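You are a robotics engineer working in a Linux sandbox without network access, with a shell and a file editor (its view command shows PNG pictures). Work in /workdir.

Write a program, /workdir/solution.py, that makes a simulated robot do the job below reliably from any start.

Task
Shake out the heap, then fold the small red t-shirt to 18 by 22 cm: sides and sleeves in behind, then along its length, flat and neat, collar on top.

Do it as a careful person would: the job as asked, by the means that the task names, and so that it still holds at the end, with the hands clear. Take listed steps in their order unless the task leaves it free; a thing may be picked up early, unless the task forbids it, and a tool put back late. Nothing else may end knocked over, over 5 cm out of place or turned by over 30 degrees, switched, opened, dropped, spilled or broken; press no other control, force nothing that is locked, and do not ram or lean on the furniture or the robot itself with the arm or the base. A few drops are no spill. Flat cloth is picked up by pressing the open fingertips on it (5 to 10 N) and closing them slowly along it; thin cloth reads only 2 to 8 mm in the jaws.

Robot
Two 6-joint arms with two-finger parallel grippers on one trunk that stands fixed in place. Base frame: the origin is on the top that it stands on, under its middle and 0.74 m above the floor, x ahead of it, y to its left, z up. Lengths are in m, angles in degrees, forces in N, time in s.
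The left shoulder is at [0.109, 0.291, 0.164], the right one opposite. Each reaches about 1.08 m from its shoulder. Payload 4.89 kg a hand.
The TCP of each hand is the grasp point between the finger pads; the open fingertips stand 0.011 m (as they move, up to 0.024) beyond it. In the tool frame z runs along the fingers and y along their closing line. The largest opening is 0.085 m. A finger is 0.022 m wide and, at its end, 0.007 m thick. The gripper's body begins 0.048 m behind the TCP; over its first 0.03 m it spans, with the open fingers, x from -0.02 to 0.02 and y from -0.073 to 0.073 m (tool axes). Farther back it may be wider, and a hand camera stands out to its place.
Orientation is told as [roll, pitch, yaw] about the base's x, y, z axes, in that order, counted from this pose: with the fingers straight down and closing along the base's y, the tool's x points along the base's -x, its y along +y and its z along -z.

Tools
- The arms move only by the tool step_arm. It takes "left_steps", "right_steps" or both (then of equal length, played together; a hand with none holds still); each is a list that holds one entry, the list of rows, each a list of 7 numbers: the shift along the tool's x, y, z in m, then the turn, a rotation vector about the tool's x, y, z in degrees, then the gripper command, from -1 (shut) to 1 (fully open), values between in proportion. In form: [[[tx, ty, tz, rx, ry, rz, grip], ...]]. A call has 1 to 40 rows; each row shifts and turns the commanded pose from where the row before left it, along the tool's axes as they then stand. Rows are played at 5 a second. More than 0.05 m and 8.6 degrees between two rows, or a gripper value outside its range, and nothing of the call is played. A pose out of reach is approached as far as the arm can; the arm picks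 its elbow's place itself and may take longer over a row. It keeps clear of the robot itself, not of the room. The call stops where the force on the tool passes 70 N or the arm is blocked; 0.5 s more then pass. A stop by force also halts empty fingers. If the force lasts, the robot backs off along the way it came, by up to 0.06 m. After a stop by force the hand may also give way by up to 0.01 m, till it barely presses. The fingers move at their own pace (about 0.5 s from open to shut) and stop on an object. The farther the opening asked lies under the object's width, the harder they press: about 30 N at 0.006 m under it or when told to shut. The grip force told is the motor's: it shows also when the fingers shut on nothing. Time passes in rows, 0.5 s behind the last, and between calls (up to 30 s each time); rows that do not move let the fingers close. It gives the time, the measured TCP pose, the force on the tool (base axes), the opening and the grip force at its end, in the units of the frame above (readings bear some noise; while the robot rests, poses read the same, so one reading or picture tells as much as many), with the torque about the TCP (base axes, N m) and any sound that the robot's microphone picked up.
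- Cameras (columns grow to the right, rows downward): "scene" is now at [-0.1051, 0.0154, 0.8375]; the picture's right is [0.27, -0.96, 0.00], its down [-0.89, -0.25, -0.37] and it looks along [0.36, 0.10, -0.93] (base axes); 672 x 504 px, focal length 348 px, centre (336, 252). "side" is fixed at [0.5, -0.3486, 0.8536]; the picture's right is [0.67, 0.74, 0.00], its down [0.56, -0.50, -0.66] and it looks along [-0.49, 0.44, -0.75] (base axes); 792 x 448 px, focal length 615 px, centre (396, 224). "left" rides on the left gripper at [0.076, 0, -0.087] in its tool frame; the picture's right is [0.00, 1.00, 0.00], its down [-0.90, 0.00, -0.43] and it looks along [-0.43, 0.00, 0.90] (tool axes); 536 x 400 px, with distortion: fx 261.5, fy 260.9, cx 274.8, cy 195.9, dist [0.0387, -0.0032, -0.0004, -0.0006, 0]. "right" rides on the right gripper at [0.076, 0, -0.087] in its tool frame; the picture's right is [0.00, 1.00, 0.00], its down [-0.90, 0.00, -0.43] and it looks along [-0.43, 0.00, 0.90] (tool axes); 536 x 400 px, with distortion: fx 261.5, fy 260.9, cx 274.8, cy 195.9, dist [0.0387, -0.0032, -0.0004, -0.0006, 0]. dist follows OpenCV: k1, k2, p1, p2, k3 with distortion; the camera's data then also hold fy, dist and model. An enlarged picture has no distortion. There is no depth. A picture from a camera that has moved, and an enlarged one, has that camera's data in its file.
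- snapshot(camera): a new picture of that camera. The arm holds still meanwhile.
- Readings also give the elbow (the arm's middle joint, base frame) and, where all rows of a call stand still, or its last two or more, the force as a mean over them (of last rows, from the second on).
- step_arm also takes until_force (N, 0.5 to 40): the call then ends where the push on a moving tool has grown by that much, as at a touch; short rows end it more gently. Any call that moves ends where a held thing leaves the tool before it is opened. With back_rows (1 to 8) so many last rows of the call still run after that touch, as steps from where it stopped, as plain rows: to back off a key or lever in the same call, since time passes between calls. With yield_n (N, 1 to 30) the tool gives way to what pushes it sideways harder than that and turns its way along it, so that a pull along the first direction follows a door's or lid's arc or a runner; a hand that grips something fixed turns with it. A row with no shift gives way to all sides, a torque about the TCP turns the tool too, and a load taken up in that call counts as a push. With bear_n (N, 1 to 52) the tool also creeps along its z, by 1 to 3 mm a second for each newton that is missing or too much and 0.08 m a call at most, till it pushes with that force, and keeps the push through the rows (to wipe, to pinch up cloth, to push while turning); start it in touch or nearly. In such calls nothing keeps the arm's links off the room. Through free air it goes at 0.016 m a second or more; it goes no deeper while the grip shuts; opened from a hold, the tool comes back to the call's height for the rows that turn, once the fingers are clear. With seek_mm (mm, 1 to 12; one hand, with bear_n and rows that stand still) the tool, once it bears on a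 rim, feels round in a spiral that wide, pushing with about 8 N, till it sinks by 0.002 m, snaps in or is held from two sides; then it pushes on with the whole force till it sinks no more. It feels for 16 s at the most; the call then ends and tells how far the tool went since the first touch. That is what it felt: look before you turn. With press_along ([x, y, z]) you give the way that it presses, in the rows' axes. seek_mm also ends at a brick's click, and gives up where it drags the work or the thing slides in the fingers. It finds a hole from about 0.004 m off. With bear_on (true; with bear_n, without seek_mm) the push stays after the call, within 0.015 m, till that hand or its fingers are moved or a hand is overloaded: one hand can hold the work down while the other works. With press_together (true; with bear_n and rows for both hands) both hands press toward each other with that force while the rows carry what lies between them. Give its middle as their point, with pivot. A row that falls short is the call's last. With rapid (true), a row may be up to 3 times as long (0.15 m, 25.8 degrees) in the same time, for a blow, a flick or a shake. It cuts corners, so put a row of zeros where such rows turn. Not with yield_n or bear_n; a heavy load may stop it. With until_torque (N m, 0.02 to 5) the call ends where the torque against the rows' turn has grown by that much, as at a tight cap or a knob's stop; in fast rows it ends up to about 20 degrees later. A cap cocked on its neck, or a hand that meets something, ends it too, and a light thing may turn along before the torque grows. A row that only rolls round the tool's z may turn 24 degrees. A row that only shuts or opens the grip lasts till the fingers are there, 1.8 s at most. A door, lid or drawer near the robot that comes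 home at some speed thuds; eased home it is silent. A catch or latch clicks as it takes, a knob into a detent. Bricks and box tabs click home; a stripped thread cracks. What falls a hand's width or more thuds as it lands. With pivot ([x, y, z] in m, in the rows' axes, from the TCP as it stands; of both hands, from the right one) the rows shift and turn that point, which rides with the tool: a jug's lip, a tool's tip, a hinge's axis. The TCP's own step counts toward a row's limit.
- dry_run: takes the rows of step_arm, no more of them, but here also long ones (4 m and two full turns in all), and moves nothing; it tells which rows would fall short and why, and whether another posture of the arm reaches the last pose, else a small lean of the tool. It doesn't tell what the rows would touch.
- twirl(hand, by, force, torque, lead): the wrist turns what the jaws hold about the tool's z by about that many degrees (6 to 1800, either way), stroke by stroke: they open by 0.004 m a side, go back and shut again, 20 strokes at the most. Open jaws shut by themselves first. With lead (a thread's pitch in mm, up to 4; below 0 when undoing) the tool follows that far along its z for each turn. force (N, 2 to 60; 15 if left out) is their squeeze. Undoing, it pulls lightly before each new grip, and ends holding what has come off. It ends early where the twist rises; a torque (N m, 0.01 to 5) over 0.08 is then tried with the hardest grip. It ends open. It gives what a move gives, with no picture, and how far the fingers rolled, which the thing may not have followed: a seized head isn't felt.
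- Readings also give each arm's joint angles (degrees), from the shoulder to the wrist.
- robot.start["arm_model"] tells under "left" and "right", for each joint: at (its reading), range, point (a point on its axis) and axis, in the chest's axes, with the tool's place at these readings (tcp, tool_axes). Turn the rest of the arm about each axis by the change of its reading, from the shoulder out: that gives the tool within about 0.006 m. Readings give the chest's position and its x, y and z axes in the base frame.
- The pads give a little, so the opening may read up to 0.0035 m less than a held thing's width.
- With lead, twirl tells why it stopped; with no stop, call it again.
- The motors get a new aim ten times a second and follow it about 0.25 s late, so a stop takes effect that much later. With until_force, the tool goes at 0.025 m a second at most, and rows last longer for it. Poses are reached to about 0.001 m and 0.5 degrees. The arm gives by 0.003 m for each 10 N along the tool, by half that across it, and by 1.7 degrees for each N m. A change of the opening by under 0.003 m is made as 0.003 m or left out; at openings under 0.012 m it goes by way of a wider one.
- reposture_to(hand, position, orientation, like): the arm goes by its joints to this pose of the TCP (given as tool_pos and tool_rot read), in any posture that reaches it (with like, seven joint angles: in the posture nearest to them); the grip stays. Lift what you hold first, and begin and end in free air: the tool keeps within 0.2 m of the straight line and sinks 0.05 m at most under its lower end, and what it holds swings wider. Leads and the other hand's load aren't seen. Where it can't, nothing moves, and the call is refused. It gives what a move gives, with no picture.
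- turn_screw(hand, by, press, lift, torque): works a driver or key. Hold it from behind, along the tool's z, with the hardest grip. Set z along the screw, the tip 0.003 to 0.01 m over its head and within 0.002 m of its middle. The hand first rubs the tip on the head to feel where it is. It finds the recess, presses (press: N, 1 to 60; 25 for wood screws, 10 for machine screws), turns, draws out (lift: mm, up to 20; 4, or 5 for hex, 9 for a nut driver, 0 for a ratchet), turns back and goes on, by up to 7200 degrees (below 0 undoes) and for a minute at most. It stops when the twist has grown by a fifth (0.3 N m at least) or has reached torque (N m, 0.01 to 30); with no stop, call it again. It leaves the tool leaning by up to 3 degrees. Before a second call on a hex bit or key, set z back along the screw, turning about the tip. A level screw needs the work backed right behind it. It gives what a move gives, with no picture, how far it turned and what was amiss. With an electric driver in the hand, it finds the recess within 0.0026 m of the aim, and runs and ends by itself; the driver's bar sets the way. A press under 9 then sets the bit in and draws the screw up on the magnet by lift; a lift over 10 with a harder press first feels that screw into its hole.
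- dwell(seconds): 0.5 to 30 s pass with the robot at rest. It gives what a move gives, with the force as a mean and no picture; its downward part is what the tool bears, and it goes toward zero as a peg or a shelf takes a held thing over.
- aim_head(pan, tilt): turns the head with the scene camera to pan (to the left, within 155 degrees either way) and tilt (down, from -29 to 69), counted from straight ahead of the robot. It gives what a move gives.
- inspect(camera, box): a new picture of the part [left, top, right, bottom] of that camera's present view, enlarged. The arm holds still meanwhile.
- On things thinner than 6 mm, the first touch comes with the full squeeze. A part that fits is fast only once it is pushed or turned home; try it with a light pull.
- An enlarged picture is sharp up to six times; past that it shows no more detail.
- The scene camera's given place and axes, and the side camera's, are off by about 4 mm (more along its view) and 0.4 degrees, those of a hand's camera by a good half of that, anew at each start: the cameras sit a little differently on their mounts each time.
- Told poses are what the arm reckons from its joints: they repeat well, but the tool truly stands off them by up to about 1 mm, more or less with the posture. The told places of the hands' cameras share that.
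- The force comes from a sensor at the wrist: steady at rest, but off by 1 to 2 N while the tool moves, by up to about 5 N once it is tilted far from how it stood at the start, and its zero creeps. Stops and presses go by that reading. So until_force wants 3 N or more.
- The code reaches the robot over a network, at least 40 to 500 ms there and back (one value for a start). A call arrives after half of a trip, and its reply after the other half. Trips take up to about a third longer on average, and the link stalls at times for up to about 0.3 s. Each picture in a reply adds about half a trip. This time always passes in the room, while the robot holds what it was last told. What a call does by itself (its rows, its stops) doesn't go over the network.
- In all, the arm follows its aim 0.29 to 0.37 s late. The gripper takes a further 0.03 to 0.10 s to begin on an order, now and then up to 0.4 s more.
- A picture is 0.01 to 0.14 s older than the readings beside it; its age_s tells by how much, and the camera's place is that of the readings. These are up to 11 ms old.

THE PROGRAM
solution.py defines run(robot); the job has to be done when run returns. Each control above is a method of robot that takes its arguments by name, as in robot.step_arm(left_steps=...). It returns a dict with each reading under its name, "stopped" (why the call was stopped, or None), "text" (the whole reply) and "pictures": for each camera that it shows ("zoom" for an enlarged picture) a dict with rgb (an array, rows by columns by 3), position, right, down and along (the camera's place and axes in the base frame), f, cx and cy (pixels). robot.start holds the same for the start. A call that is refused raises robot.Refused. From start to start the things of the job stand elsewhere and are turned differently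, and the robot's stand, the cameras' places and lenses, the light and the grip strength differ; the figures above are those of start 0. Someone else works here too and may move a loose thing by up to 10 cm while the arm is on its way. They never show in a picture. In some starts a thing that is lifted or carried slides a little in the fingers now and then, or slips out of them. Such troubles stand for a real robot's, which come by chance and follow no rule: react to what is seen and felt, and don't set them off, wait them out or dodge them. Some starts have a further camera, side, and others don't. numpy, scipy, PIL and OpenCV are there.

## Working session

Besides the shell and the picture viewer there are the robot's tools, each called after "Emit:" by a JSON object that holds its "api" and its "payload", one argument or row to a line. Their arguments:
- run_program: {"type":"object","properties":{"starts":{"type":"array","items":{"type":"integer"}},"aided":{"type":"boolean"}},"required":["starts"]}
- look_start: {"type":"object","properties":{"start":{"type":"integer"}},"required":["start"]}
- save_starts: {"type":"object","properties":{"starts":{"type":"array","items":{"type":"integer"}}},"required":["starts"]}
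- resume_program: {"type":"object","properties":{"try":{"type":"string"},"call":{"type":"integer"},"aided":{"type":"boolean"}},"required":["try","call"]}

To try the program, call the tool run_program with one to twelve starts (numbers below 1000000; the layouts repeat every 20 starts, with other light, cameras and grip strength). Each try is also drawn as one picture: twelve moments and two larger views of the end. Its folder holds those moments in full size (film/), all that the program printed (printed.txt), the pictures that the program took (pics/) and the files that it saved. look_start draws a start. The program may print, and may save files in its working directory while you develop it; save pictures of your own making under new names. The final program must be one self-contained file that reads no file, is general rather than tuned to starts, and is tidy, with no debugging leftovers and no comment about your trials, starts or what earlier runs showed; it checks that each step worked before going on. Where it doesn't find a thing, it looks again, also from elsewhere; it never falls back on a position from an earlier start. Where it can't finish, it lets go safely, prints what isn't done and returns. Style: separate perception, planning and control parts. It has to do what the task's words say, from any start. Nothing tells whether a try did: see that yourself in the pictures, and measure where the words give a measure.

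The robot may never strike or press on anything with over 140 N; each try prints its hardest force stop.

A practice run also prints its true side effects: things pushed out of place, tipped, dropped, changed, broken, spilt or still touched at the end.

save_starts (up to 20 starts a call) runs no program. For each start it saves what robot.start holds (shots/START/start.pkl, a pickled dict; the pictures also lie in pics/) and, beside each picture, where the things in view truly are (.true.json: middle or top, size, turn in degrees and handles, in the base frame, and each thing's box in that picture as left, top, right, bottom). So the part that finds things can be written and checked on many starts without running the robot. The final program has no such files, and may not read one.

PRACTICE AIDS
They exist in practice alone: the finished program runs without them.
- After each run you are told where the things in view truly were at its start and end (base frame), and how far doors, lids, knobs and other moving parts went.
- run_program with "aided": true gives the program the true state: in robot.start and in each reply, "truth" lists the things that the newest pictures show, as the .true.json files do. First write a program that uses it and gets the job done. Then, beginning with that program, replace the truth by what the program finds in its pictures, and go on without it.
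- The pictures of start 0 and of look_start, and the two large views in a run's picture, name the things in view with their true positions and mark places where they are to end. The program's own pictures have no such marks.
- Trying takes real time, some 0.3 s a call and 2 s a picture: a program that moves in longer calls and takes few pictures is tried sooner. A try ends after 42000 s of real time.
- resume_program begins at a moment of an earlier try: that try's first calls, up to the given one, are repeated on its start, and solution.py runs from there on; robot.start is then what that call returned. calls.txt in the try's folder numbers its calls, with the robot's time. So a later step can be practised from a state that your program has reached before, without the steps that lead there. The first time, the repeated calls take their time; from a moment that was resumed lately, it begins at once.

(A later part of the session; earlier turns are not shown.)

```bash
cd /workdir; cat src/p0.py src/p1.py
```

```text
"""Shake out a heaped red t-shirt and fold it to 18 by 22 cm with two arms.

Perception turns pictures into top views of the table and reads the shirt's
outline in them. Planning chooses grips and hand paths that keep clear of the
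robot and the room. Control plays them and checks the readings. The job puts
the steps in order and looks at the result of each before it goes on.

A hand's state is (x, y, z, roll, pitch, yaw) in m and rad: the point between
its shut fingertips and its orientation. Both hands make an array (2, 6), left
first, and a path is an array (rows, 2, 6).
"""
import contextlib
import functools
import itertools
import math
from collections import namedtuple

import cv2
import numpy as np
from scipy.ndimage import gaussian_filter1d, map_coordinates
from scipy.spatial import cKDTree
from scipy.spatial.transform import Rotation

FOLDED_WIDTH, FOLDED_LENGTH = 0.18, 0.22
HANDS = ("left", "right")
UP = np.array([0.0, 0.0, 1.0])


class Setback(Exception):
    """A step did not work as planned."""


class Miss(Setback):
    """The hands did not take the cloth along, and it lies about as it did."""


class Slip(Setback):
    """The cloth has left a hand."""


def unit(vector):
    return vector / np.maximum(np.linalg.norm(vector, axis=-1, keepdims=True), 1e-9)


def across(direction):
    """The level direction a quarter turn to the left of the given one."""
    return np.array([-direction[1], direction[0]])


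def heading(direction):
    return math.atan2(direction[1], direction[0])


def wrap(angle):
    return (angle + math.pi) % (2 * math.pi) - math.pi


# --------------------------------------------------------------------------
# Perception
# --------------------------------------------------------------------------

def project(picture, points):
    """Pixel columns and rows of base-frame points; far outside if not ahead of the camera."""
    ray = np.asarray(points, float) - picture["position"]
    depth = ray @ picture["along"]
    ahead = depth > 0.02
    depth = np.where(ahead, depth, 1.0)
    x, y = ray @ picture["right"] / depth, ray @ picture["down"] / depth
    if "dist" in picture:
        k1, k2, p1, p2, k3 = picture["dist"]
        r2 = np.minimum(x * x + y * y, 2.5)
        scale = 1 + r2 * (k1 + r2 * (k2 + r2 * k3))
        x, y = (x * scale + 2 * p1 * x * y + p2 * (r2 + 2 * x * x),
                y * scale + 2 * p2 * x * y + p1 * (r2 + 2 * y * y))
    pixels = np.stack([picture["cx"] + picture["f"] * x,
                       picture["cy"] + picture.get("fy", picture["f"]) * y], -1)
    return np.where(ahead[..., None], pixels, -1e4)


def is_red(rgb):
    r, g, b = np.moveaxis(cv2.GaussianBlur(rgb, (0, 0), 0.8).astype(np.float32), -1, 0)
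    return (r > 35) & (g < 0.56 * r) & (g - b < 0.27 * (r - b))


def disc(radius):
    return cv2.getStructuringElement(cv2.MORPH_ELLIPSE, (2 * radius + 1, 2 * radius + 1))


def largest_part(mask):
    count, labels, stats, _ = cv2.connectedComponentsWithStats(mask.astype(np.uint8))
    if count < 2:
        return np.zeros(mask.shape, bool)
    return labels == 1 + np.argmax(stats[1:, cv2.CC_STAT_AREA])


class Grid:
    """Square cells on a plane, by default the table top; rows run along its first axis."""

    def __init__(self, low, high, cell, origin=(0, 0, 0.004), axes=((1, 0, 0), (0, 1, 0))):
        self.low, self.cell = np.array(low, float), cell
        first, second = (np.arange(a, b, cell) for a, b in zip(low, high))
        self.places = np.stack(np.meshgrid(first, second, indexing="ij"), -1)
        self.points = np.asarray(origin, float) + self.places @ np.asarray(axes, float)

    def draw(self, picture, image=None):
        """The picture (or an image of the same size) as it falls on the plane."""
        pixels = project(picture, self.points).astype(np.float32) - 0.5
        image = picture["rgb"] if image is None else image
        return cv2.remap(np.ascontiguousarray(image), pixels, None, cv2.INTER_LINEAR)

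    def seen(self, picture, hidden=None):
        free = np.ones(picture["rgb"].shape[:2], bool) if hidden is None else ~hidden
        return self.draw(picture, free.astype(np.uint8) * 255) > 250

    def sample(self, image, places):
        index = np.moveaxis((np.asarray(places) - self.low) / self.cell, -1, 0)
        return map_coordinates(image, index, order=1, mode="nearest")


def robot_shadow(picture, capsules):
    """Mask of the picture's pixels that the robot itself covers."""
    mask = np.zeros(picture["rgb"].shape[:2], np.uint8)
    for start, end, radius in capsules:
        centres = np.linspace(start, end, 24)
        depths = (centres - picture["position"]) @ picture["along"]
        for pixel, depth in zip(project(picture, centres), depths):
            if depth > 0.1:
                size = picture["f"] * (1.25 * radius + 0.008) / depth
                cv2.circle(mask, (int(pixel[0]), int(pixel[1])), int(size), 1, -1)
    return mask.astype(bool)


class Room:
    """The table's far and right edges, where walls are taken to stand, and the things on it."""

    THING_HEIGHT = 0.10

    def __init__(self, picture, capsules):
        self.grid = grid = Grid((-0.3, -0.8), (1.0, 0.8), 0.004, origin=(0, 0, 0))
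        rgb = grid.draw(picture)
        seen = grid.seen(picture, robot_shadow(picture, capsules))
        x, y = np.moveaxis(grid.places, -1, 0)
        red = is_red(rgb)
        colour = cv2.GaussianBlur(rgb.astype(np.float32), (0, 0), 1.0)
        light = colour.sum(-1) + 1
        warmth = (colour[..., 0] - colour[..., 2]) / light
        bare = seen & ~red & (np.abs(x - 0.3) < 0.2) & (np.abs(y) < 0.25)
        wood = seen & (warmth > 0.68 * np.median(warmth[bare])) & (light > 100)
        wood = largest_part(cv2.morphologyEx(wood.astype(np.uint8), cv2.MORPH_OPEN, disc(2)))
        if wood.sum() * grid.cell ** 2 < 0.15:
            raise Setback("the table is not in view")
        ahead, beside = wood & (np.abs(y - 0.1) < 0.3), wood & (x < 0.05)
        self.far = np.percentile(np.where(ahead, x, -1).max(0)[ahead.any(0)], 75)
        self.right = min(np.percentile(np.where(beside, y, 1).min(1)[beside.any(1)], 15), -0.51)
        near_cloth = cv2.dilate(red.astype(np.uint8), disc(8)).astype(bool)
        dark = (light < 0.66 * np.median(light[bare])) & seen & ~near_cloth
        dark &= (x > 0.22) & (x < self.far - 0.012) & (y > self.right + 0.012) & (y < 0.42)
        dark = cv2.morphologyEx(dark.astype(np.uint8), cv2.MORPH_OPEN, disc(2))
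        self.things = cv2.morphologyEx(dark, cv2.MORPH_CLOSE, disc(7))
        self.distance = grid.cell * (cv2.distanceTransform(1 - self.things, cv2.DIST_L2, 5).clip(0, 200)
                                     - cv2.distanceTransform(self.things, cv2.DIST_L2, 5))

    def thing_gap(self, points):
        """Distance from base-frame points to the nearest thing on the table."""
        aside = self.grid.sample(self.distance, points[..., :2])
        return np.maximum(aside, points[..., 2] - self.THING_HEIGHT)


class Frame:
    """Places on the table told as (along, to the left) from an origin."""

    def __init__(self, origin, along):
        self.origin, self.along, self.left = origin, along, across(along)

    def place(self, along, left):
        return self.origin + along * self.along + left * self.left

    def measure(self, places):
        return (places - self.origin) @ self.along, (places - self.origin) @ self.left


def evenly_spaced(line, step):
    walked = np.r_[0, np.cumsum(np.linalg.norm(np.diff(line, axis=0), axis=1))]
    return np.stack([np.interp(np.arange(0, walked[-1], step), walked, column) for column in line.T], -1)


Corner = namedtuple("Corner", "place outward")


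class Outline:
    """The cloth's outline on a plane: a ring of evenly spaced points, the cloth on its left."""

    STEP = 0.002

    def __init__(self, grid, mask):
        mask = cv2.morphologyEx(mask.astype(np.uint8), cv2.MORPH_CLOSE, disc(2))
        mask = largest_part(cv2.morphologyEx(mask, cv2.MORPH_OPEN, disc(1)))
        if mask.sum() * grid.cell ** 2 < 0.004:
            raise Setback("the shirt is not in view")
        contours, _ = cv2.findContours(mask.astype(np.uint8), cv2.RETR_EXTERNAL, cv2.CHAIN_APPROX_NONE)
        self.grid = grid
        self.mask = cv2.drawContours(np.zeros(mask.shape, np.uint8), contours, 0, 1, -1).astype(bool)
        self.inside = grid.places[self.mask]
        self.area = len(self.inside) * grid.cell ** 2
        self.centre = self.inside.mean(0)
        ring = gaussian_filter1d(grid.low + grid.cell * contours[0][:, 0, ::-1], 1.5, axis=0, mode="wrap")
        if np.sum(ring[:, 0] * np.roll(ring[:, 1], -1) - ring[:, 1] * np.roll(ring[:, 0], -1)) < 0:
            ring = ring[::-1]
        self.ring = evenly_spaced(np.vstack([ring, ring[:1]]), self.STEP)

    def corners(self, reach=0.022, least_turn=math.radians(40)):
        """The places where the outline turns outward sharply, and at least its four sharpest bends."""
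        span = int(reach / self.STEP)
        before = unit(self.ring - np.roll(self.ring, span, 0))
        after = unit(np.roll(self.ring, -span, 0) - self.ring)
        turn = np.arctan2(before[:, 0] * after[:, 1] - before[:, 1] * after[:, 0], (before * after).sum(1))
        peak = np.max([np.roll(turn, k) for k in range(-span, span + 1)], 0)
        least_turn = min(least_turn, np.sort(turn[turn == peak])[-4:][0])
        return [Corner(self.ring[i], unit(before[i] - after[i]))
                for i in np.flatnonzero((turn == peak) & (turn >= least_turn))]

    def edge(self, frame, way, at):
        """How far the cloth reaches from a frame's origin in one way, on the line through a place."""
        on_line = np.abs((self.ring - at) @ across(way)) < 0.006
        if not on_line.any():
            raise Setback("the shirt's edge is not where it should be")
        reach = (self.ring[on_line] - frame.origin) @ way
        return reach[reach > reach.max() - 0.012].mean()

    def match(self, shape, along):
        """The frame, turned about this way, in which a shape best follows the ring, and the misfit left."""
        model = evenly_spaced(np.array(shape), self.STEP) @ [1, 1j]
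        ring, tree = self.ring @ [1, 1j], cKDTree(self.ring)
        pieces = ring[(np.arange(0, len(ring), 2)[:, None] + np.arange(len(model))) % len(ring)]
        for narrowed in (40, 40, 10, 10) + (1,) * 12:
            turns = np.exp(1j * np.angle(pieces @ (model - model.mean()).conj()))
            origins = pieces.mean(1) - turns * model.mean()
            placed = origins[:, None] + turns[:, None] * model
            misfits = np.sqrt(np.mean(np.abs(placed - pieces) ** 2, 1))
            misfits += np.abs(turns - complex(*along)) > 0.8
            best = np.argsort(misfits)[:narrowed]
            pieces = ring[tree.query(np.stack([placed[best].real, placed[best].imag], -1))[1]]
        origin, turn = origins[best[0]], turns[best[0]]
        return Frame(np.array([origin.real, origin.imag]), np.array([turn.real, turn.imag])), misfits[best[0]]


def red_outline(picture, grid):
    return Outline(grid, grid.draw(picture, is_red(picture["rgb"]).astype(np.uint8) * 255) > 127)


def shirt_on_table(picture, room):
    outline = red_outline(picture, Grid((-0.1, room.right), (room.far + 0.02, 0.55), 0.0015))
    pixels = project(picture, np.column_stack([outline.ring, np.zeros(len(outline.ring))]))
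    if (pixels < 4).any() or (pixels > np.array(picture["rgb"].shape[1::-1]) - 4).any():
        raise Setback("the shirt is only partly in view")
    return outline


def hanging_length(picture, state):
    """How far the cloth hangs down between the hands."""
    height = state[:, 2].mean()
    grid = Grid((-0.35, 0.0), (0.35, height + 0.02), 0.0015, origin=np.r_[state[:, :2].mean(0), 0],
                axes=(np.r_[unit(state[0, :2] - state[1, :2]), 0], UP))
    return height - red_outline(picture, grid).ring[:, 1].min()


def dark_lines(picture, frame, low, high):
    """A millimetre grid on a part of a frame, and how much darker than around it the cloth is there."""
    grid = Grid(low, high, 0.001, origin=np.r_[frame.origin, 0.004], axes=(np.r_[frame.along, 0], np.r_[frame.left, 0]))
    light = np.log(grid.draw(picture)[..., 0].astype(np.float32) + 1)
    return grid, cv2.GaussianBlur(light, (0, 0), 4) - cv2.GaussianBlur(light, (0, 0), 1)


def front_seam(picture, neck):
    """How clearly the deep, dark seam of the front's collar shows below a neck."""
    grid, dark = dark_lines(picture, neck, (-0.11, -0.09), (0.0, 0.09))
    across_neck = np.linspace(-0.8, 0.8, 50)
    arcs = [np.column_stack([-0.008 - depth * (1 - across_neck ** 2) ** 0.75 + skew * across_neck,
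                             middle + half * across_neck])
            for depth, half, middle, skew in itertools.product(
                np.arange(0.044, 0.072, 0.002), (0.057, 0.06, 0.063, 0.066),
                np.arange(-0.009, 0.01, 0.003), (-0.004, 0, 0.004))]
    return grid.sample(dark.clip(-0.05, 0.05), np.array(arcs)).mean(1).max()


def sleeve_end(outline, body, side):
    """The outer end of the sleeve on one side (1: left, -1: right) of a body frame."""
    along, left = body.measure(outline.ring)
    tip = outline.ring[np.argmax(np.where(along > 0.2, side * left + 0.3 * along, -1))]
    around = outline.inside[np.linalg.norm(outline.inside - tip, axis=1) < 0.035]
    return Corner(tip, unit(tip - around.mean(0)))


class Shirt:
    """What an outline and its picture tell of an unfolded shirt; body runs from the hem's middle to the neck."""

    HEM_SHAPE = [(0.18, 0.154), (0, 0.154), (0, -0.154), (0.18, -0.154)]

    def __init__(self, outline, picture, likely_along):
        fits = [outline.match(self.HEM_SHAPE, way)
                for way in (likely_along, across(likely_along), -across(likely_along), -likely_along)]
        self.hem, misfit = fits[0] if fits[0][1] < 0.012 else min(fits, key=lambda fit: fit[1])
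        self.hem_is_spread = misfit < 0.012
        along, left = self.hem.measure(outline.ring)
        ends = [outline.ring[np.argmax(np.where(np.abs(side * left - 0.06) < 0.04, along, -1))] for side in (1, -1)]
        neck = Frame(np.mean(ends, 0), across(unit(ends[1] - ends[0])))
        self.body = Frame(self.hem.origin, unit(neck.origin - self.hem.origin))
        length = np.linalg.norm(neck.origin - self.hem.origin)
        self.is_open = (self.hem_is_spread and length > 0.37 and neck.along @ self.body.along > 0.95
                        and 0.08 < np.linalg.norm(ends[1] - ends[0]) < 0.14)
        self.is_face_down = self.is_open and front_seam(picture, neck) < 0.025
        self.sleeve_reach = min(side * self.body.measure(sleeve_end(outline, self.body, side).place)[1]
                                for side in (1, -1))
        self.is_smooth = self.is_open and length > 0.405 and self.sleeve_reach > 0.175


def packet_size(outline, body):
    """Width and length of the folded shirt, and the share of that rectangle which it fills."""
    _, sides, angle = cv2.minAreaRect(outline.ring.astype(np.float32))
    lengthwise = abs(math.cos(math.radians(angle) - heading(body.along))) > math.sqrt(0.5)
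    width, length = sides[::-1] if lengthwise else sides
    return width, length, outline.area / (width * length)


def creased_share(picture, outline, body):
    """The share of the folded shirt's chest, between the collar and the fold, that lies in deep creases."""
    _, dark = dark_lines(picture, Frame(outline.centre, body.along), (-0.01, -0.065), (0.08, 0.065))
    return (dark > 0.1).mean()


def cloth_shift(outline, pictures, places):
    """How far the cloth around some places lies from an outline in close pictures, and how well it fits there."""
    half, search, cell = 0.045, 0.03, 0.001
    score, weight = 0.0, 1.0
    for picture, place in zip(pictures, places):
        close = Grid(place - half, place + half - cell / 2, cell)
        wide = Grid(place - half - search, place + half + search - cell / 2, cell)
        seen = close.seen(picture, picture["rgb"].max(-1) < 45)
        red = close.draw(picture, is_red(picture["rgb"]).astype(np.uint8) * 255) > 127
        expected = outline.grid.sample(outline.mask.astype(np.float32), wide.places)
        score = score + cv2.matchTemplate(2 * expected - 1, ((2 * red - 1) * seen).astype(np.float32), cv2.TM_CCORR)
        weight += seen.sum()
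    shifts = search - cell * np.stack(np.indices(score.shape), -1)
    score = score / weight - 20 * (shifts ** 2).sum(-1)
    best = np.unravel_index(score.argmax(), score.shape)
    return shifts[best], score[best]
```

```bash
cd /workdir; cat src/p2a.py src/p2b.py
```

```text
# --------------------------------------------------------------------------
# Planning: the arms' shape and clear paths
# --------------------------------------------------------------------------

SHOULDERS = np.array([[0.06, 0.42, 0.164], [0.06, -0.42, 0.164]])
UPPER_ARM, FOREARM, WRIST_OFFSET, WRIST_LINK, HAND_LENGTH = 0.425, 0.392, 0.134, 0.1, 0.242
FINGERTIP = 0.0247
TOOL_DOWN = np.diag([-1.0, 1.0, -1.0])
LINKS = ("base", "shoulder", "upper arm", "elbow", "forearm", "wrist 1", "wrist 2",
         "hand", "camera", "jaws", "fingers")
RADII = np.array([0.06, 0.06, 0.05, 0.058, 0.04, 0.04, 0.04, 0.04, 0.022, 0.025, 0.013])
BERTHS = np.array([0.02, 0.02, 0.022, 0.05, 0.02, 0.024, 0.017, 0.012, 0.004, 0.004, 0.004])
ELBOW_BULGE = 0.07
MAST = (np.array([[0.0, 0.0, 0.0], [0.0, 0.0, 0.08], [0.0, 0.0, 0.08]]),
        np.array([[0.0, 0.0, 0.06], [0.06, 0.0, 0.08], [-0.13, 0.0, 0.85]]),
        np.array([0.055, 0.032, 0.035]))


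def tool_axes(states):
    """Rotation matrices of the tool for hand states of any leading shape."""
    turns = Rotation.from_euler("xyz", states.reshape(-1, 6)[:, 3:]).as_matrix()
    return (turns @ TOOL_DOWN).reshape(states.shape[:-1] + (3, 3))


def arm_shapes(states):
    """Link capsules (starts, ends) and joint slack for states shaped (..., 2, 6), elbows up."""
    side = np.array([1.0, -1.0])
    axes = tool_axes(states)
    x, y, z = axes[..., 0], axes[..., 1], axes[..., 2]
    tcp = states[..., :3] - FINGERTIP * z
    wrist = tcp - HAND_LENGTH * z
    away = wrist - SHOULDERS
    radius = np.hypot(away[..., 0], away[..., 1])
    swing = (np.arctan2(away[..., 1], away[..., 0])
             + side * np.arcsin(np.minimum(WRIST_OFFSET / radius, 0.99)))
    forward = np.stack([np.cos(swing), np.sin(swing), np.zeros_like(swing)], -1)
    rightward = np.cross(forward, UP)
    inward = side[:, None] * rightward
    link = np.cross(rightward, z)
    bend = np.linalg.norm(link, axis=-1)
    link = unit(link)
    knuckle = wrist - WRIST_LINK * link
    out, rise = ((knuckle - SHOULDERS) * forward).sum(-1), knuckle[..., 2] - SHOULDERS[:, 2]
    reach = np.hypot(out, rise)
    cosine = (UPPER_ARM ** 2 + reach ** 2 - FOREARM ** 2) / (2 * UPPER_ARM * reach)
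    lift = (np.arctan2(out, rise) - np.arccos(np.clip(cosine, -1, 1)))[..., None]
    elbow = SHOULDERS + UPPER_ARM * (np.sin(lift) * forward + np.cos(lift) * UP)
    fore = knuckle - 0.127 * inward
    roll = states[..., 5] - swing
    roll = roll + wrap(np.arctan2(-(y * link).sum(-1), -(x * link).sum(-1)) - roll)
    shoulder = np.broadcast_to(SHOULDERS, elbow.shape)
    ends = [(shoulder - 0.16 * UP, shoulder + 0.02 * UP),
            (shoulder + 0.038 * inward, shoulder + 0.158 * inward),
            (shoulder + 0.138 * inward, elbow + 0.138 * inward),
            (elbow + 0.007 * inward, elbow + 0.147 * inward),
            (elbow + 0.007 * inward, fore),
            (fore - 0.02 * inward, fore + 0.12 * inward),
            (knuckle - 0.01 * link, knuckle + 0.11 * link),
            (wrist - 0.02 * z, tcp - 0.09 * z),
            (tcp + 0.03 * x - 0.11 * z, tcp + 0.076 * x - 0.095 * z),
            (tcp - 0.04 * y - 0.06 * z, tcp + 0.04 * y - 0.06 * z),
            (tcp - 0.06 * z, tcp + 0.01 * z)]
    slack = np.stack([radius - 0.2, reach - 0.15, 0.785 - reach, 0.2 * (bend - 0.5),
                      0.1 * (2.85 - np.abs(roll))], -1)
    return np.stack([a for a, _ in ends], -2), np.stack([b for _, b in ends], -2), slack


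def robot_capsules(states):
    starts, ends, _ = arm_shapes(states)
    return [capsule for arm in (0, 1) for capsule in zip(starts[arm], ends[arm], RADII)]


def capsule_gaps(first, second):
    """Gaps between each capsule of one set (starts, ends, radii) and each of another."""
    p, q = first[0][..., :, None, :], second[0][..., None, :, :]
    d, e = first[1][..., :, None, :] - p, second[1][..., None, :, :] - q
    r = p - q
    dd, ee, de, dr, er = (np.einsum("...i,...i", u, v) for u, v in ((d, d), (e, e), (d, e), (d, r), (e, r)))
    s = np.clip((de * er - dr * ee) / np.maximum(dd * ee - de * de, 1e-12), 0, 1)
    t = np.clip((de * s + er) / ee, 0, 1)
    s = np.clip((de * t - dr) / dd, 0, 1)
    between = r + d * s[..., None] - e * t[..., None]
    return np.sqrt(np.einsum("...i,...i", between, between)) - first[2][:, None] - second[2]


def clearances(states, room):
    """For states shaped (n, 2, 6), every spare distance (n, m); all are positive in a safe pose."""
    starts, ends, slack = arm_shapes(states)

    def links(first, last=None, arm=slice(None)):
        part = slice(LINKS.index(first), last and LINKS.index(last) + 1)
        return starts[:, arm, part], ends[:, arm, part], RADII[part]

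    tips = np.stack([starts, ends], -1)[:, :, 1:]
    bulge = np.where(np.array(LINKS) == "elbow", ELBOW_BULGE, RADII + 0.008)[1:, None]
    low_starts, low_ends, low_radii = links("wrist 1")
    low, low_radii = np.stack([low_starts, low_ends], 2), low_radii + [0.025, 0.025, 0, 0, 0, 0]
    parts = [slack,
             capsule_gaps(links("base", "upper arm"), links("wrist 1")).min(-2) - 0.058,
             capsule_gaps(links("upper arm"), MAST).min(-1) - 0.025,
             (capsule_gaps(links("shoulder", arm=0), links("shoulder", arm=1)) - BERTHS[1:]).min(-1) - BERTHS[1:],
             room.far - 0.008 - tips[..., 0, :] - bulge,
             tips[..., 1, :] - bulge - room.right - 0.004,
             room.thing_gap(low) - low_radii - 0.004,
             low[..., :-1, 2] - low_radii[:-1] - 0.012]
    return np.concatenate([part.reshape(len(states), -1) for part in parts], 1)


def relax(path, give, room):
    """Bend a path smoothly, each figure by about its give (0: fixed), till the arms are clear."""
    count = len(path)
    give = np.broadcast_to(give, path.shape).reshape(count, 12)
    loose = np.flatnonzero(give.ravel() > 0)
    scale = give.max(0)
    columns = np.flatnonzero(scale > 0)
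    steps = np.diff(np.eye(count), axis=0)
    smooth = np.kron(12 * steps.T @ steps, np.diag(1 / np.where(scale > 0, scale, 1) ** 2))
    spring = smooth[np.ix_(loose, loose)] + np.diag(1 / give.ravel()[loose] ** 2)
    nudges = 1e-3 * np.eye(12)[columns].reshape(-1, 1, 2, 6)
    # A tight pose that the arms are in already only has to be left.
    given = np.minimum(clearances(path[:1], room) - 0.004, 0) * (not give[0].any())
    wanted = 0.004 + given * np.clip(1.2 - np.arange(count) / 5, 0, 1)[:, None]
    change = np.zeros(path.size)
    for pull_back in [0.15] * 8 + [0.0] * 14:
        bent = path + change.reshape(path.shape)
        now = clearances(bent, room)
        if (now - wanted).min() > -0.004:
            return bent
        rows, kinds = np.nonzero(now - wanted < 0.012)
        tight, place = np.unique(rows, return_inverse=True)
        nudged = clearances((bent[tight] + nudges).reshape(-1, 2, 6), room).reshape(len(columns), len(tight), -1)
        slopes = np.zeros((len(rows), path.size))
        np.put_along_axis(slopes, 12 * rows[:, None] + columns, (nudged - now[tight])[:, place, kinds].T / 1e-3, 1)
        slopes, spare = slopes[:, loose] / 0.001, (now - wanted)[rows, kinds] / 0.001
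        step = np.zeros(len(loose))
        for _ in range(4):
            bears = spare + slopes @ step < 0.05
            step = np.linalg.solve(slopes[bears].T @ slopes[bears] + spring,
                                   -slopes[bears].T @ spare[bears] - pull_back * spring @ change[loose])
        change[loose] += step / max(1.0, 2 * np.abs(step / give.ravel()[loose]).max())
    raise Setback("no clear path for the arms")


def join(waypoints, step, turn=0.12):
    """A path through waypoints whose rows shift and turn no more than asked."""
    path = [waypoints[0]]
    for start, end in zip(waypoints, waypoints[1:]):
        change = end - start
        angles = Rotation.from_matrix(tool_axes(start).transpose(0, 2, 1) @ tool_axes(end)).magnitude()
        angles = np.maximum(angles, np.abs(change[:, 5]))
        rows = max((np.linalg.norm(change[:, :3], axis=1) + FINGERTIP * angles).max() / step, angles.max() / turn, 1)
        path.extend(np.linspace(start, end, math.ceil(rows - 1e-6) + 1)[1:])

# --------------------------------------------------------------------------
# Planning: where to grip
# --------------------------------------------------------------------------

# closing: the heading of the jaws' line; goal: where the hand is to bring this place, if that is planned.
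Grip = namedtuple("Grip", "place closing goal", defaults=[None])
Fold = namedtuple("Fold", "grips line inward opening sweep")

LIFT_OPENING = 0.04
SIDE_OPENING, SIDE_SWEEP = 0.034, 0.028
LENGTH_OPENING, LENGTH_SWEEP = 0.04, 0.06
# A fold's edge comes to lie this far inside the line that the hands swing over.
SIDE_ROLL, LENGTH_ROLL = 0.0035, 0.018
# Where the tip of a flat sleeve lies: up from the hem, and out from the middle.
SLEEVE_ALONG, SLEEVE_OUT = 0.32, 0.242


def corner_grips(outline, last_held, depth):
    """Pairs of grips at corners, best first: far apart, and far from the line that the cloth last hung from."""
    def promise(pair):
        places = np.array([corner.place for corner in pair])
        aside = 0 if last_held is None else (places - last_held[0]) @ across(unit(last_held[1] - last_held[0]))
        return np.linalg.norm(places[0] - places[1]) + 1.5 * np.abs(aside).max()

    pairs = sorted(itertools.combinations(outline.corners(), 2), key=promise, reverse=True)
    return [[Grip(corner.place - (0.015 + depth) * corner.outward, heading(across(corner.outward)))
             for corner in pair] for pair in pairs]


def hem_grips(outline, hem, depth):
    grips = []
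    for side in (1, -1):
        left = side * (outline.edge(hem, side * hem.left, hem.place(0.025, 0)) - 0.012 - depth)
        low = -outline.edge(hem, -hem.along, hem.place(0, left - side * 0.006))
        grips.append(Grip(hem.place(low + 0.014 + depth, left), heading(hem.along)))
    return grips


def drawn_in(place, inward, room):
    """A place moved onto the cloth as far as the jaws need to clear the wall and the things."""
    for shift in np.arange(0, 0.03, 0.002):
        jaw = np.r_[place + (shift - 0.04) * inward, 0.08]
        if room.thing_gap(jaw[None])[0] > 0.034 and jaw[0] < room.far - 0.046:
            break
    return place + shift * inward


def sleeve_strokes(outline, body, room, closing):
    """Places on both sleeves' ends, each with a goal toward where it lies when the sleeve is flat."""
    grips = []
    for side in (1, -1):
        sleeve, out = sleeve_end(outline, body, side), side * body.left
        place = sleeve.place - 0.02 * unit(sleeve.outward + out)
        along, left = body.measure(sleeve.place)
        goal = (place + np.clip(SLEEVE_ALONG - along, -0.015, 0.015) * body.along
                + np.clip(SLEEVE_OUT - side * left, 0, 0.03) * out)
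        grips.append(Grip(place, closing, np.r_[drawn_in(goal, -out, room), 0]))
    return grips


def side_reach(outline, body, side):
    """How far the trunk of the shirt reaches out to one side."""
    return np.median([outline.edge(body, side * body.left, body.place(along, 0))
                      for along in np.linspace(0.04, 0.34, 7)])


def make_fold(places, rests, line, inward, opening, sweep):
    """The fold that lays grips at these places down beyond a line, at these heights.

    The pinch gathers some cloth, so the flap is that much shorter than the way to the line.
    """
    goals = [np.r_[place + (2 * (line - place) @ inward - opening / 2) * inward, rest]
             for place, rest in zip(places, rests)]
    return Fold([Grip(place, heading(inward), goal) for place, goal in zip(places, goals)], line, inward, opening, sweep)


def side_fold(side, outline, body, room, depth):
    """Fold one side in by its sleeve's end and its corner of the hem."""
    out = side * body.left
    other = side_reach(outline, body, -side)
    other_is_in = other < 0.12
    half = FOLDED_WIDTH - other if other_is_in else FOLDED_WIDTH / 2
    sleeve = sleeve_end(outline, body, side)
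    edge = outline.edge(body, out, body.place(0.025, 0))
    low = -outline.edge(body, -body.along, body.place(0, side * (edge - 0.025)))
    places = (sleeve.place - (0.014 + depth) * unit(sleeve.outward + out),
              body.place(low + 0.016 + depth, side * (edge - 0.01 - depth)))
    return make_fold([drawn_in(place, -out, room) for place in places], (0.018 if other_is_in else 0.012, 0.011),
                     body.place(0, side * (half + SIDE_ROLL)), -out, SIDE_OPENING, SIDE_SWEEP)


def length_fold(outline, body, room, depth):
    """Fold the shoulders, taken on both sides of the collar, over onto the hem."""
    middle = (side_reach(outline, body, 1) - side_reach(outline, body, -1)) / 2
    places = []
    for side in (1, -1):
        top = outline.edge(body, body.along, body.place(0, middle + side * 0.063))
        places.append(body.place(top - 0.02 - depth, middle + side * 0.068))
    low = np.percentile(body.measure(outline.ring)[0], 5)
    line = body.place(low + FOLDED_LENGTH + LENGTH_ROLL, 0)
    return make_fold(places, (0.02, 0.02), line, -body.along, LENGTH_OPENING, LENGTH_SWEEP)


# --------------------------------------------------------------------------
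# Planning: moves with the cloth
# --------------------------------------------------------------------------

PARK = np.array([[0.45, 0.41, 0.22], [0.45, -0.30, 0.22]])
HANG = np.array([0.40, 0.05, 0.52])
HOVER = 0.09
SWEEP_ROWS = 5
HEM_SPAN, SHIRT_LENGTH = 0.32, 0.41
LEAN = np.array([0.0, 0.0, 0.0, 0.4, 0.4, 0.06])
ROAM = np.array([0.06, 0.06, 0.03, 0.4, 0.4, 0.3])
LAY_START, LAY_END, LAY_REST, LAY_SWEEP = 0.33, -0.16, 0.007, 0.045


def first_possible(plan, options):
    """The plan for the first of the options that the arms can carry out."""
    for option in options:
        try:
            return plan(option)
        except Setback:
            continue
    raise Setback("the arms cannot reach where they have to")


def raised(state, height):
    return state + np.r_[0, 0, height, 0, 0, 0]


def bar_angle(state):
    """How far the line from the right hand to the left is turned from the base's y."""
    return wrap(heading(state[0, :2] - state[1, :2]) - math.pi / 2)


def hand_span(state):
    return np.linalg.norm(state[0, :2] - state[1, :2])


def bar_pose(state, middle, angle):
    """Upright hands as far apart as now and turned along with the line between them."""
    half = hand_span(state) / 2 * np.array([-math.sin(angle), math.cos(angle), 0])
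    pose = np.zeros((2, 6))
    pose[:, :3] = middle + half, middle - half
    pose[:, 5] = state[:, 5] + angle - bar_angle(state)
    return pose


def bar_path(state, stations, step):
    """A path of both hands through stations (x, y, z, angle), keeping their span."""
    marks = [np.r_[state[:, :3].mean(0), bar_angle(state)]]
    for station in stations:
        change = station - marks[-1]
        rows = max((np.linalg.norm(change[:3]) + abs(change[3]) * hand_span(state) / 2) / step,
                   abs(change[3]) / 0.11, 1)
        marks.extend(np.linspace(marks[-1], station, math.ceil(rows) + 1)[1:])
    path = np.array([bar_pose(state, mark[:3], mark[3]) for mark in marks])
    fading = np.clip(1 - np.arange(len(path)) / 6, 0, 1)[:, None, None]
    return path + fading * (state - path[0])


def held_from_start(path, give):
    give = np.broadcast_to(give, path.shape).copy()
    give[0] = 0
    return give


def travel_path(state, goal, room):
    """A clear path for empty hands, which first rise off the table."""
    lifted = state.copy()
    lifted[:, 2] = np.maximum(state[:, 2], 0.08)
    first = join([state, lifted], 0.025)
    path = np.concatenate([first, join([lifted, raised(goal, 0.03), goal], 0.04)[1:]])
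    give = held_from_start(path, ROAM)
    give[:len(first), :, :3] = 0
    give[-1] = 0
    return relax(path, give, room)


def park_pose(state, room):
    pose = np.column_stack([PARK, np.zeros((2, 2)), state[:, 5].clip(-1.6, 1.6)])
    return relax(pose[None], ROAM, room)[0]


def set_down_path(state, holding, room):
    """Lower hanging cloth onto the middle of the table, and cloth that is held low where it is."""
    goal = park_pose(state, room) if state[:, 2].max() > 0.25 else state.copy()
    goal[holding] = state[holding]
    if state[:, 2].max() > 0.25:
        goal[holding, :2] += HANG[:2] - [0.05, 0] - state[holding, :2].mean(0)
    goal[holding, 2] = np.minimum(state[holding, 2], 0.04)
    path = join([state, goal], 0.03)
    return relax(path, held_from_start(path, ROAM), room)


def plan_pinch(grips, carry, room):
    """Choose hands and turns for two grips. Gives the path from hovering over them to the end of the carrying.

    carry maps the pinching pose and the grips, left hand first, to the path that begins there.
    """
    options = []
    for pair, flips in itertools.product((grips, grips[::-1]), itertools.product((0, math.pi), repeat=2)):
        pinch = np.array([[*grip.place, 0, 0, 0, wrap(grip.closing - math.pi / 2 + flip)]
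                          for grip, flip in zip(pair, flips)])
        if abs(bar_angle(pinch)) > 2.1:
            continue
        wish = np.concatenate([[raised(pinch, HOVER), raised(pinch, HOVER / 2)], carry(pinch, pair)])
        give = np.broadcast_to(LEAN, wish.shape).copy()
        give[2, :, 3:] = 0, 0.15, 0.05
        try:
            path = relax(wish, give, room)
        except Setback:
            continue
        bends = ((path - wish) ** 2).sum((1, 2))
        if np.abs(path[2, :, 4]).max() < 0.55 and np.abs(path - wish)[:, :, 5].max() < 0.25:
            options.append((2 * bends[2] + bends.mean() + 0.01 * np.abs(path[:, :, 5]).mean(), path))
    if not options:
        raise Setback("the hands cannot reach the places to pinch")
    return np.delete(min(options, key=lambda option: option[0])[1], 1, axis=0)


def with_sweep(path, way, length):
    """The path with last rows in which the opened fingers go on and wipe out the pleat that they held."""
    shifts = np.linspace(0, length, SWEEP_ROWS + 1)[1:, None, None] * np.r_[way, 0, 0, 0, 0]
    return np.concatenate([path, path[-1] + shifts])


def lift_path(pinch):
    start = np.r_[pinch[:, :2].mean(0), 0.05, bar_angle(pinch)]
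    return bar_path(pinch, [start, np.r_[HANG, 0]], 0.04)


def stretch_path(state, span):
    half = (span - hand_span(state)) / 2 * np.r_[unit(state[0, :3] - state[1, :3]), 0, 0, 0]
    return join([state, state + [half, -half]], 0.005)


def shake_path(state):
    """Quick strokes up and down, with the cloth just short of taut."""
    eased = stretch_path(state, hand_span(state) - 0.008)[-1]
    return np.array([raised(eased, 0.05 * way) for way in (0, 1, 1, -1, -1, 1, 1, -1, -1, 0)])


def lay_wish(state, start, end, angle, length, sweep):
    """Let the cloth's lowest edge touch the table at the start, then draw it out to the hands' end."""
    way = unit(end - start)
    first, last = np.r_[start - 0.01 * way, length + 0.04, angle], np.r_[end - 0.03 * way, 0.03, angle]
    return with_sweep(bar_path(state, [first, last, np.r_[end, LAY_REST, angle]], 0.035), way, sweep)


def lengthwise_lays(state, angles, length, room):
    """Ways to lay hanging cloth from left to right, the longest run first."""
    x = min(room.far - 0.32, 0.36)
    start = LAY_START + min(length - SHIRT_LENGTH, 0)
    return [lay_wish(state, np.array([x, start - cut]), np.array([x, LAY_END]), angle, length, LAY_SWEEP)
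            for cut in (0, 0.03, 0.06) for angle in angles]


def crosswise_lays(state, length, room):
    """Ways to lay hanging cloth away from the robot, the longest run first."""
    end = np.array([min(room.far - 0.14, 0.53), 0.04])
    length = np.clip(length, 0.27, 0.33)
    return [lay_wish(state, end - [length + 0.03 - cut, 0], end, 0, length - cut, 0) for cut in (0, 0.04, 0.08)]


def lay_path(wish, room):
    give = held_from_start(wish, LEAN)
    give[1:, :, :2] = 0.004
    return relax(wish, give, room)


def hem_lay_angle(pinch, hem, turn_over):
    """The turn of the hands' line with which a shirt taken by its hem is laid on the other face, or the same."""
    ahead = -across(unit(pinch[0, :2] - pinch[1, :2]))
    return math.copysign(math.pi / 2, hem.along @ ahead) * (-1 if turn_over else 1)


def hem_carry(pinch, hem, turn_over, room):
    """The lift by the hem, with a sketch of the laying that is to follow."""
    lift = lift_path(pinch)
    taut = stretch_path(lift[-1], HEM_SPAN)[-1]
    lay = lengthwise_lays(taut, [hem_lay_angle(pinch, hem, turn_over)], SHIRT_LENGTH, room)[0]
    return np.concatenate([lift, lay[2::2]])


def stroke_path(pinch, grips):
    end = pinch.copy()
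    end[:, :3] = [grip.goal for grip in grips]
    return join([pinch, pinch, end], 0.008)


def fold_path(pinch, grips, fold):
    """Arches that carry both grips over a fold's line: slack as they rise, round as they come down."""
    goals = np.array([grip.goal for grip in grips])
    gathered = fold.opening / 2
    flap = (goals[:, :2] - fold.line) @ fold.inward
    path = []
    for share in np.linspace(0, 1, math.ceil(max(math.pi * flap.max() / 0.028, 10)) + 1):
        pose, begun = pinch.copy(), min(1, 4 * share)
        ahead = max(2 * share, 1 - math.cos(math.pi * share))
        pose[:, :2] += (gathered * begun + flap * ahead)[:, None] * fold.inward
        pose[:, 2] = 0.85 * flap * math.sin(math.pi * share) + goals[:, 2] * begun
        path.append(pose)
    return with_sweep(np.array(path), fold.inward, fold.sweep)


def plan_fold(fold, room):
    return plan_pinch(fold.grips, lambda pinch, grips: fold_path(pinch, grips, fold), room)
```

```bash
cd /workdir; cat src/p3.py src/p4.py
```

```text
# --------------------------------------------------------------------------
# Control
# --------------------------------------------------------------------------

OPEN_WIDTH, FIRM_HOLD = 0.085, 0.0012
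COMPLIANCE = np.array([0.00015, 0.00015, 0.0003])


class Arms:
    """Plays paths on the robot and keeps track of where the hands were told to be."""

    def __init__(self, robot):
        self.robot = robot
        self.state = np.zeros((2, 6))
        self.opening = OPEN_WIDTH
        self.read(robot.start)

    def read(self, reply):
        """Take in a reply's readings. Gives how far the hands are from where they were sent."""
        self.widths = np.array([reply[hand + "_grip_width"] for hand in HANDS])
        self.holding = (self.widths > 0.0005) & (self.opening == 0)
        forces = np.array([reply[hand + "_contact_force"] for hand in HANDS])
        poses = np.array([[*reply[hand + "_tool_pos"], *np.radians(reply[hand + "_tool_rot"])] for hand in HANDS])
        poses[:, :3] += FINGERTIP * tool_axes(poses)[:, :, 2] - COMPLIANCE * forces
        off = np.column_stack([poses[:, :3] - self.state[:, :3], wrap(poses[:, 3:] - self.state[:, 3:])])
        # The told orientation is truer than a reading under load, unless the hand was stopped.
        off[np.abs(off[:, 3:]).max(1) < 0.025, 3:] = 0
        self.state = self.state + off
        return np.linalg.norm(off[:, :3], axis=1).max()

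    def steps(self, poses, openings):
        """The rows of step_arm for both hands: shifts and turns along the tool's own axes."""
        poses = np.concatenate([self.state[None], poses])
        axes = tool_axes(poses)
        tcp = poses[..., :3] - FINGERTIP * axes[..., 2]
        steps = {}
        for arm, hand in enumerate(HANDS):
            back = axes[:-1, arm].transpose(0, 2, 1)
            shifts = np.einsum("nij,nj->ni", back, np.diff(tcp[:, arm], axis=0))
            turns = Rotation.from_matrix(back @ axes[1:, arm]).as_rotvec(degrees=True)
            grips = np.clip(2 * openings / OPEN_WIDTH - 1, -1, 1)
            steps[hand + "_steps"] = [np.column_stack([shifts, turns, grips]).tolist()]
        return steps

    def play(self, path, openings=None, **options):
        """Move along a path, to its end or to a touch that was asked for."""
        openings = np.broadcast_to(self.opening if openings is None else openings, len(path))
        share = 3 if options.get("rapid") else 1
        rows, state = [], self.state
        for goal, opening in zip(path, openings):
            rows += [(pose, opening) for pose in join([state, goal], 0.049 * share, 0.144 * share)[1:]]
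            state = goal
        for first in range(0, len(rows), 40):
            poses, gaps = map(np.array, zip(*rows[first:first + 40]))
            try:
                reply = self.robot.step_arm(**self.steps(poses, gaps), **options)
            except self.robot.Refused as refusal:
                raise Setback(f"a move was refused: {refusal}") from refusal
            self.state, self.opening = poses[-1], gaps[-1]
            missed, stop = self.read(reply), reply["stopped"]
            if stop and "until_force" in options and "as much as was asked" in stop:
                return
            if stop:
                raise (Slip if "left the tool" in stop else Setback)(stop)
            if missed > 0.03:
                raise Setback("a hand fell short of its path")

    def carry(self, path, **options):
        """Play a path with cloth in both hands."""
        self.play(path, **options)
        if not self.holding.all():
            raise Slip("the cloth has left a hand")

    def row_of(self, path):
        """The row of a path that the hands are nearest to."""
        return np.linalg.norm(path[..., :3] - self.state[:, :3], axis=-1).sum(1).argmin()

    def play_on(self, path):
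        """Play what is left of a path, even if the cloth slips out meanwhile."""
        for _ in range(len(HANDS) + 1):
            with contextlib.suppress(Slip):
                return self.play(path[self.row_of(path):])

    def travel(self, goal, room, opening=None):
        self.play(travel_path(self.state, goal, room)[1:], opening)

    def touch(self, pose, thickness):
        """Set the fingertips down on cloth about this thick."""
        self.play(join([self.state, raised(pose, thickness + 0.01)], 0.03)[1:])
        self.play(join([self.state, raised(pose, -0.004)], 0.005)[1:], until_force=4)

    def pinch(self):
        """Press the open fingertips on the cloth and close them slowly. Tells whether both got a firm hold."""
        openings = np.r_[self.opening, np.linspace(self.opening, 0, 5)]
        self.play([self.state] * len(openings), openings, bear_n=6)
        return self.widths.min() > FIRM_HOLD

    def stroke(self, path):
        """Slide the touching fingertips along a path, pressing lightly."""
        self.play(self.state + (path - path[0]) * [1, 1, 0, 0, 0, 0], bear_n=4)

    def release(self, opening):
        self.play([self.state] * 2, opening)

    def sweep_off(self, sweep, opening):
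        self.release(0.016)
        self.play(sweep, opening)


class Cameras:
    """The head's camera and those on the hands."""

    AIMS = ((0, 58), (0, 68), (25, 62), (-25, 62))

    def __init__(self, robot):
        self.robot = robot
        self.aim = self.whole = None

    def snapshot(self, camera):
        return self.robot.snapshot(camera=camera)["pictures"][camera]

    def turn_head(self, aim):
        if aim != self.aim:
            self.robot.aim_head(pan=aim[0], tilt=aim[1])
            self.aim, self.whole = aim, self.snapshot("scene")

    def enlarged(self, points):
        """A new, enlarged picture of the head's camera that takes in these points."""
        self.turn_head(self.AIMS[0])
        pixels = project(self.whole, points)
        size = self.whole["rgb"].shape[1::-1]
        box = np.r_[pixels.min(0).clip(0, size), pixels.max(0).clip(0, size)].round().astype(int)
        return self.robot.inspect(camera="scene", box=box.tolist())["pictures"]["zoom"]

    def search(self, read):
        """What read makes of the first whole picture that suits it, looking one way after another."""
        for aim in self.AIMS:
            self.aim = None
            self.turn_head(aim)
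            try:
                return read(self.whole)
            except Setback as setback:
                last = setback
        raise last

    def find_shirt(self, room):
        """The outline of the shirt on the table, and the picture that shows it."""
        def read(picture):
            return shirt_on_table(picture, room), picture

        try:
            return read(self.enlarged([[x, y, 0] for x in (0.03, room.far) for y in (-0.28, 0.36)]))
        except Setback:
            return self.search(read)


# --------------------------------------------------------------------------
# The job
# --------------------------------------------------------------------------

MOST_LIFTS = 14
SIZE_TOLERANCE = 0.025
# Seen aslant, the packet's near side adds about this much to its width.
SEEN_SIDE = 0.015


class Job:
    """The steps in their order, each with the look that tells whether it worked."""

    def __init__(self, robot):
        self.arms, self.cameras = Arms(robot), Cameras(robot)
        self.room = self.cameras.search(lambda picture: Room(picture, robot_capsules(self.arms.state)))
        self.outline = self.picture = self.last_held = None
        self.likely_along = np.array([1.0, 0.0])
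        self.lifts = self.misses = 0
        self.left_to_do = []

    def park(self):
        self.arms.travel(park_pose(self.arms.state, self.room), self.room)

    def look(self):
        self.park()
        self.outline, self.picture = self.cameras.find_shirt(self.room)

    def look_at_shirt(self):
        self.look()
        return Shirt(self.outline, self.picture, self.likely_along)

    def let_go(self):
        """Set down what the hands hold and open them."""
        if self.arms.holding.any():
            with contextlib.suppress(Setback):
                self.arms.play_on(set_down_path(self.arms.state, self.arms.holding, self.room))
        if self.arms.opening == 0:
            self.arms.release(LIFT_OPENING)

    @property
    def depth(self):
        """How much farther in the cloth is gripped after misses."""
        return 0.004 * (self.misses % 4)

    def touch(self, path, opening, thickness):
        """Touch the cloth as planned, corrected by the hands' own view. Gives the path that begins there."""
        self.arms.travel(path[0], self.room, opening)
        pictures = [self.cameras.snapshot(hand) for hand in HANDS]
        shift, fit = cloth_shift(self.outline, pictures, path[1, :, :2])
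        if fit > 0.7:
            path = path + np.r_[shift, 0, 0, 0, 0]
        elif not self.misses:
            raise Miss("the shirt is not where it was seen")
        self.arms.touch(path[1], thickness)
        return path[1:]

    def take(self, path, opening, thickness):
        path = self.touch(path, opening, thickness)
        if not self.arms.pinch():
            self.arms.release(opening)
            raise Miss("a hand has pinched too little cloth")
        return path

    def shake(self, path, widest):
        """Lift the cloth, draw it taut and shake it. Gives how far it hangs down."""
        self.lifts += 1
        self.arms.carry(path[1:np.argmax(path[:, 0, 2]) + 1])
        self.arms.carry(stretch_path(self.arms.state, widest)[1:], until_force=3)
        self.arms.carry(shake_path(self.arms.state), rapid=True)
        view = [[HANG[0], HANG[1] + side * 0.3, z] for side in (1, -1) for z in (0.0, HANG[2] + 0.02)]
        return hanging_length(self.cameras.enlarged(view), self.arms.state)

    def lay(self, wishes):
        path = first_possible(lambda wish: lay_path(wish, self.room), wishes)
        self.arms.play(path[1:-SWEEP_ROWS])
        self.last_held = self.arms.state[:, :2]
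        self.arms.sweep_off(path[-SWEEP_ROWS:], 0.03)
        self.likely_along = np.array([1.0, 0.0] if abs(bar_angle(path[-1])) < 1 else [0.0, 1.0])
        self.misses = 0

    def lift_by_corners(self):
        pairs = corner_grips(self.outline, self.last_held, self.depth)[self.misses // 4:]
        path = first_possible(lambda grips: plan_pinch(grips, lambda pinch, _: lift_path(pinch), self.room), pairs)
        length = self.shake(self.take(path, LIFT_OPENING, 0.015), 0.54)
        wishes = crosswise_lays(self.arms.state, length, self.room)
        if hand_span(self.arms.state) < 0.36 and length > 0.33:
            angles = (math.pi / 2, -math.pi / 2)
            wishes = lengthwise_lays(self.arms.state, angles, min(length, 0.45), self.room) + wishes
        self.lay(wishes)

    def lift_by_hem(self, hem, turn_over):
        path = plan_pinch(hem_grips(self.outline, hem, self.depth),
                          lambda pinch, _: hem_carry(pinch, hem, turn_over, self.room), self.room)
        path = self.take(path, LIFT_OPENING, 0.005)
        length = self.shake(path, HEM_SPAN + 0.04)
        angles = [hem_lay_angle(path[0], hem, turn_over)]
        self.lay(lengthwise_lays(self.arms.state, angles, SHIRT_LENGTH, self.room)
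                 + crosswise_lays(self.arms.state, length, self.room))

    def draw_out_sleeves(self, body):
        path = first_possible(
            lambda way: plan_pinch(sleeve_strokes(self.outline, body, self.room, heading(way)), stroke_path, self.room),
            (body.left, body.along))
        self.arms.stroke(self.touch(path, 0.0, 0.015))

    def can_fold_sides(self, body):
        try:
            for side in (1, -1):
                plan_fold(side_fold(side, self.outline, body, self.room, 0), self.room)
        except Setback:
            return False
        return True

    def shake_out(self):
        """Lift, shake and lay the shirt till it lies open on its front. Gives its body frame."""
        lifts_before, hem_tries, smoothings = self.lifts, 0, 0
        self.misses = 0
        while self.misses < 10:
            shirt, shaken = self.look_at_shirt(), self.lifts > lifts_before
            if shaken and shirt.is_face_down and shirt.sleeve_reach < SLEEVE_OUT - 0.015:
                with contextlib.suppress(Setback):
                    self.draw_out_sleeves(shirt.body)
                shirt = self.look_at_shirt()
            if shaken and shirt.is_face_down:
                settled = shirt.is_smooth or smoothings >= 2 or self.lifts >= MOST_LIFTS
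                if settled and self.can_fold_sides(shirt.body):
                    return shirt.body
                smoothings += 1
            if self.lifts >= MOST_LIFTS:
                break
            by_hem = shirt.hem_is_spread and hem_tries < 3
            hem_tries = 0 if not by_hem or shirt.is_open and not self.misses else hem_tries + 1
            try:
                if by_hem:
                    self.lift_by_hem(shirt.hem, turn_over=not shirt.is_face_down)
                else:
                    self.lift_by_corners()
            except Setback as setback:
                print("Trying again:", setback)
                self.misses += 1
                self.let_go()
        raise Setback("the shirt could not be laid open")

    def carry_over(self, fold):
        """Take a flap over its line; if it slips on the way there, take it back."""
        path = self.take(plan_fold(fold, self.room), fold.opening, 0.015)
        arch, sweep = path[:-SWEEP_ROWS], path[-SWEEP_ROWS:]
        try:
            for part in np.split(arch[1:], [len(arch) // 3]):
                self.arms.carry(part)
        except Slip as slip:
            if self.arms.row_of(arch) < 0.75 * len(arch):
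                self.arms.play_on(np.concatenate([arch[:0:-1], [raised(arch[0], 0.006)]]))
                self.arms.sweep_off(with_sweep(self.arms.state[None], -fold.inward, 0.005)[1:], 0.03)
                raise Miss("the cloth has slipped") from slip
            self.arms.play_on(arch)
        self.arms.sweep_off(sweep, 0.016 + fold.sweep / 4)

    def look_for(self, ring, body, tolerance):
        """Look for a shirt with this outline, wherever it now lies. Gives its body frame."""
        self.look()
        shape = np.column_stack(body.measure(np.vstack([ring, ring[:1]])))
        body, misfit = self.outline.match(shape, body.along)
        if misfit > tolerance:
            raise Setback("the shirt has not the shape that it should have")
        return body

    def fold(self, choose, body):
        """Make one fold and check it. Gives the body frame as it then lies."""
        for self.misses in range(4):
            fold, ring = choose(self.outline, body, self.room, self.depth), self.outline.ring
            try:
                self.carry_over(fold)
                return self.look_for(ring[(ring - fold.line) @ fold.inward > 0], body, 0.014)
            except Miss as miss:
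                print("Trying again:", miss)
                body = self.look_for(ring, body, 0.018)
        raise Setback("the cloth could not be taken over the fold")

    def check_packet(self, body):
        width, length, filled = packet_size(self.outline, body)
        width -= SEEN_SIDE
        size = f"{100 * width:.1f} by {100 * length:.1f} cm"
        if max(abs(width - FOLDED_WIDTH), abs(length - FOLDED_LENGTH)) > SIZE_TOLERANCE or filled < 0.85:
            raise Setback(f"the packet measures {size} and fills {filled:.0%} of that")
        if creased_share(self.picture, self.outline, body) > 0.03:
            raise Setback("the packet's top is not smooth")
        print("The shirt is folded to", size)

    def attempt(self):
        self.left_to_do = ["shake out", "fold one side in", "fold the other side in", "fold along the length"]
        body = self.shake_out()
        for choose in (functools.partial(side_fold, 1), functools.partial(side_fold, -1), length_fold):
            del self.left_to_do[0]
            body = self.fold(choose, body)
        self.check_packet(body)


def run(robot):
    try:
        job = Job(robot)
    except Setback as setback:
        print("Nothing is done:", setback)
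        return
    for _ in range(4):
        try:
            return job.attempt()
        except Setback as setback:
            print("Setback:", setback)
            with contextlib.suppress(Setback):
                job.let_go()
                job.park()
        if job.lifts >= MOST_LIFTS:
            break
    print("Not done:", ", ".join(job.left_to_do))
```

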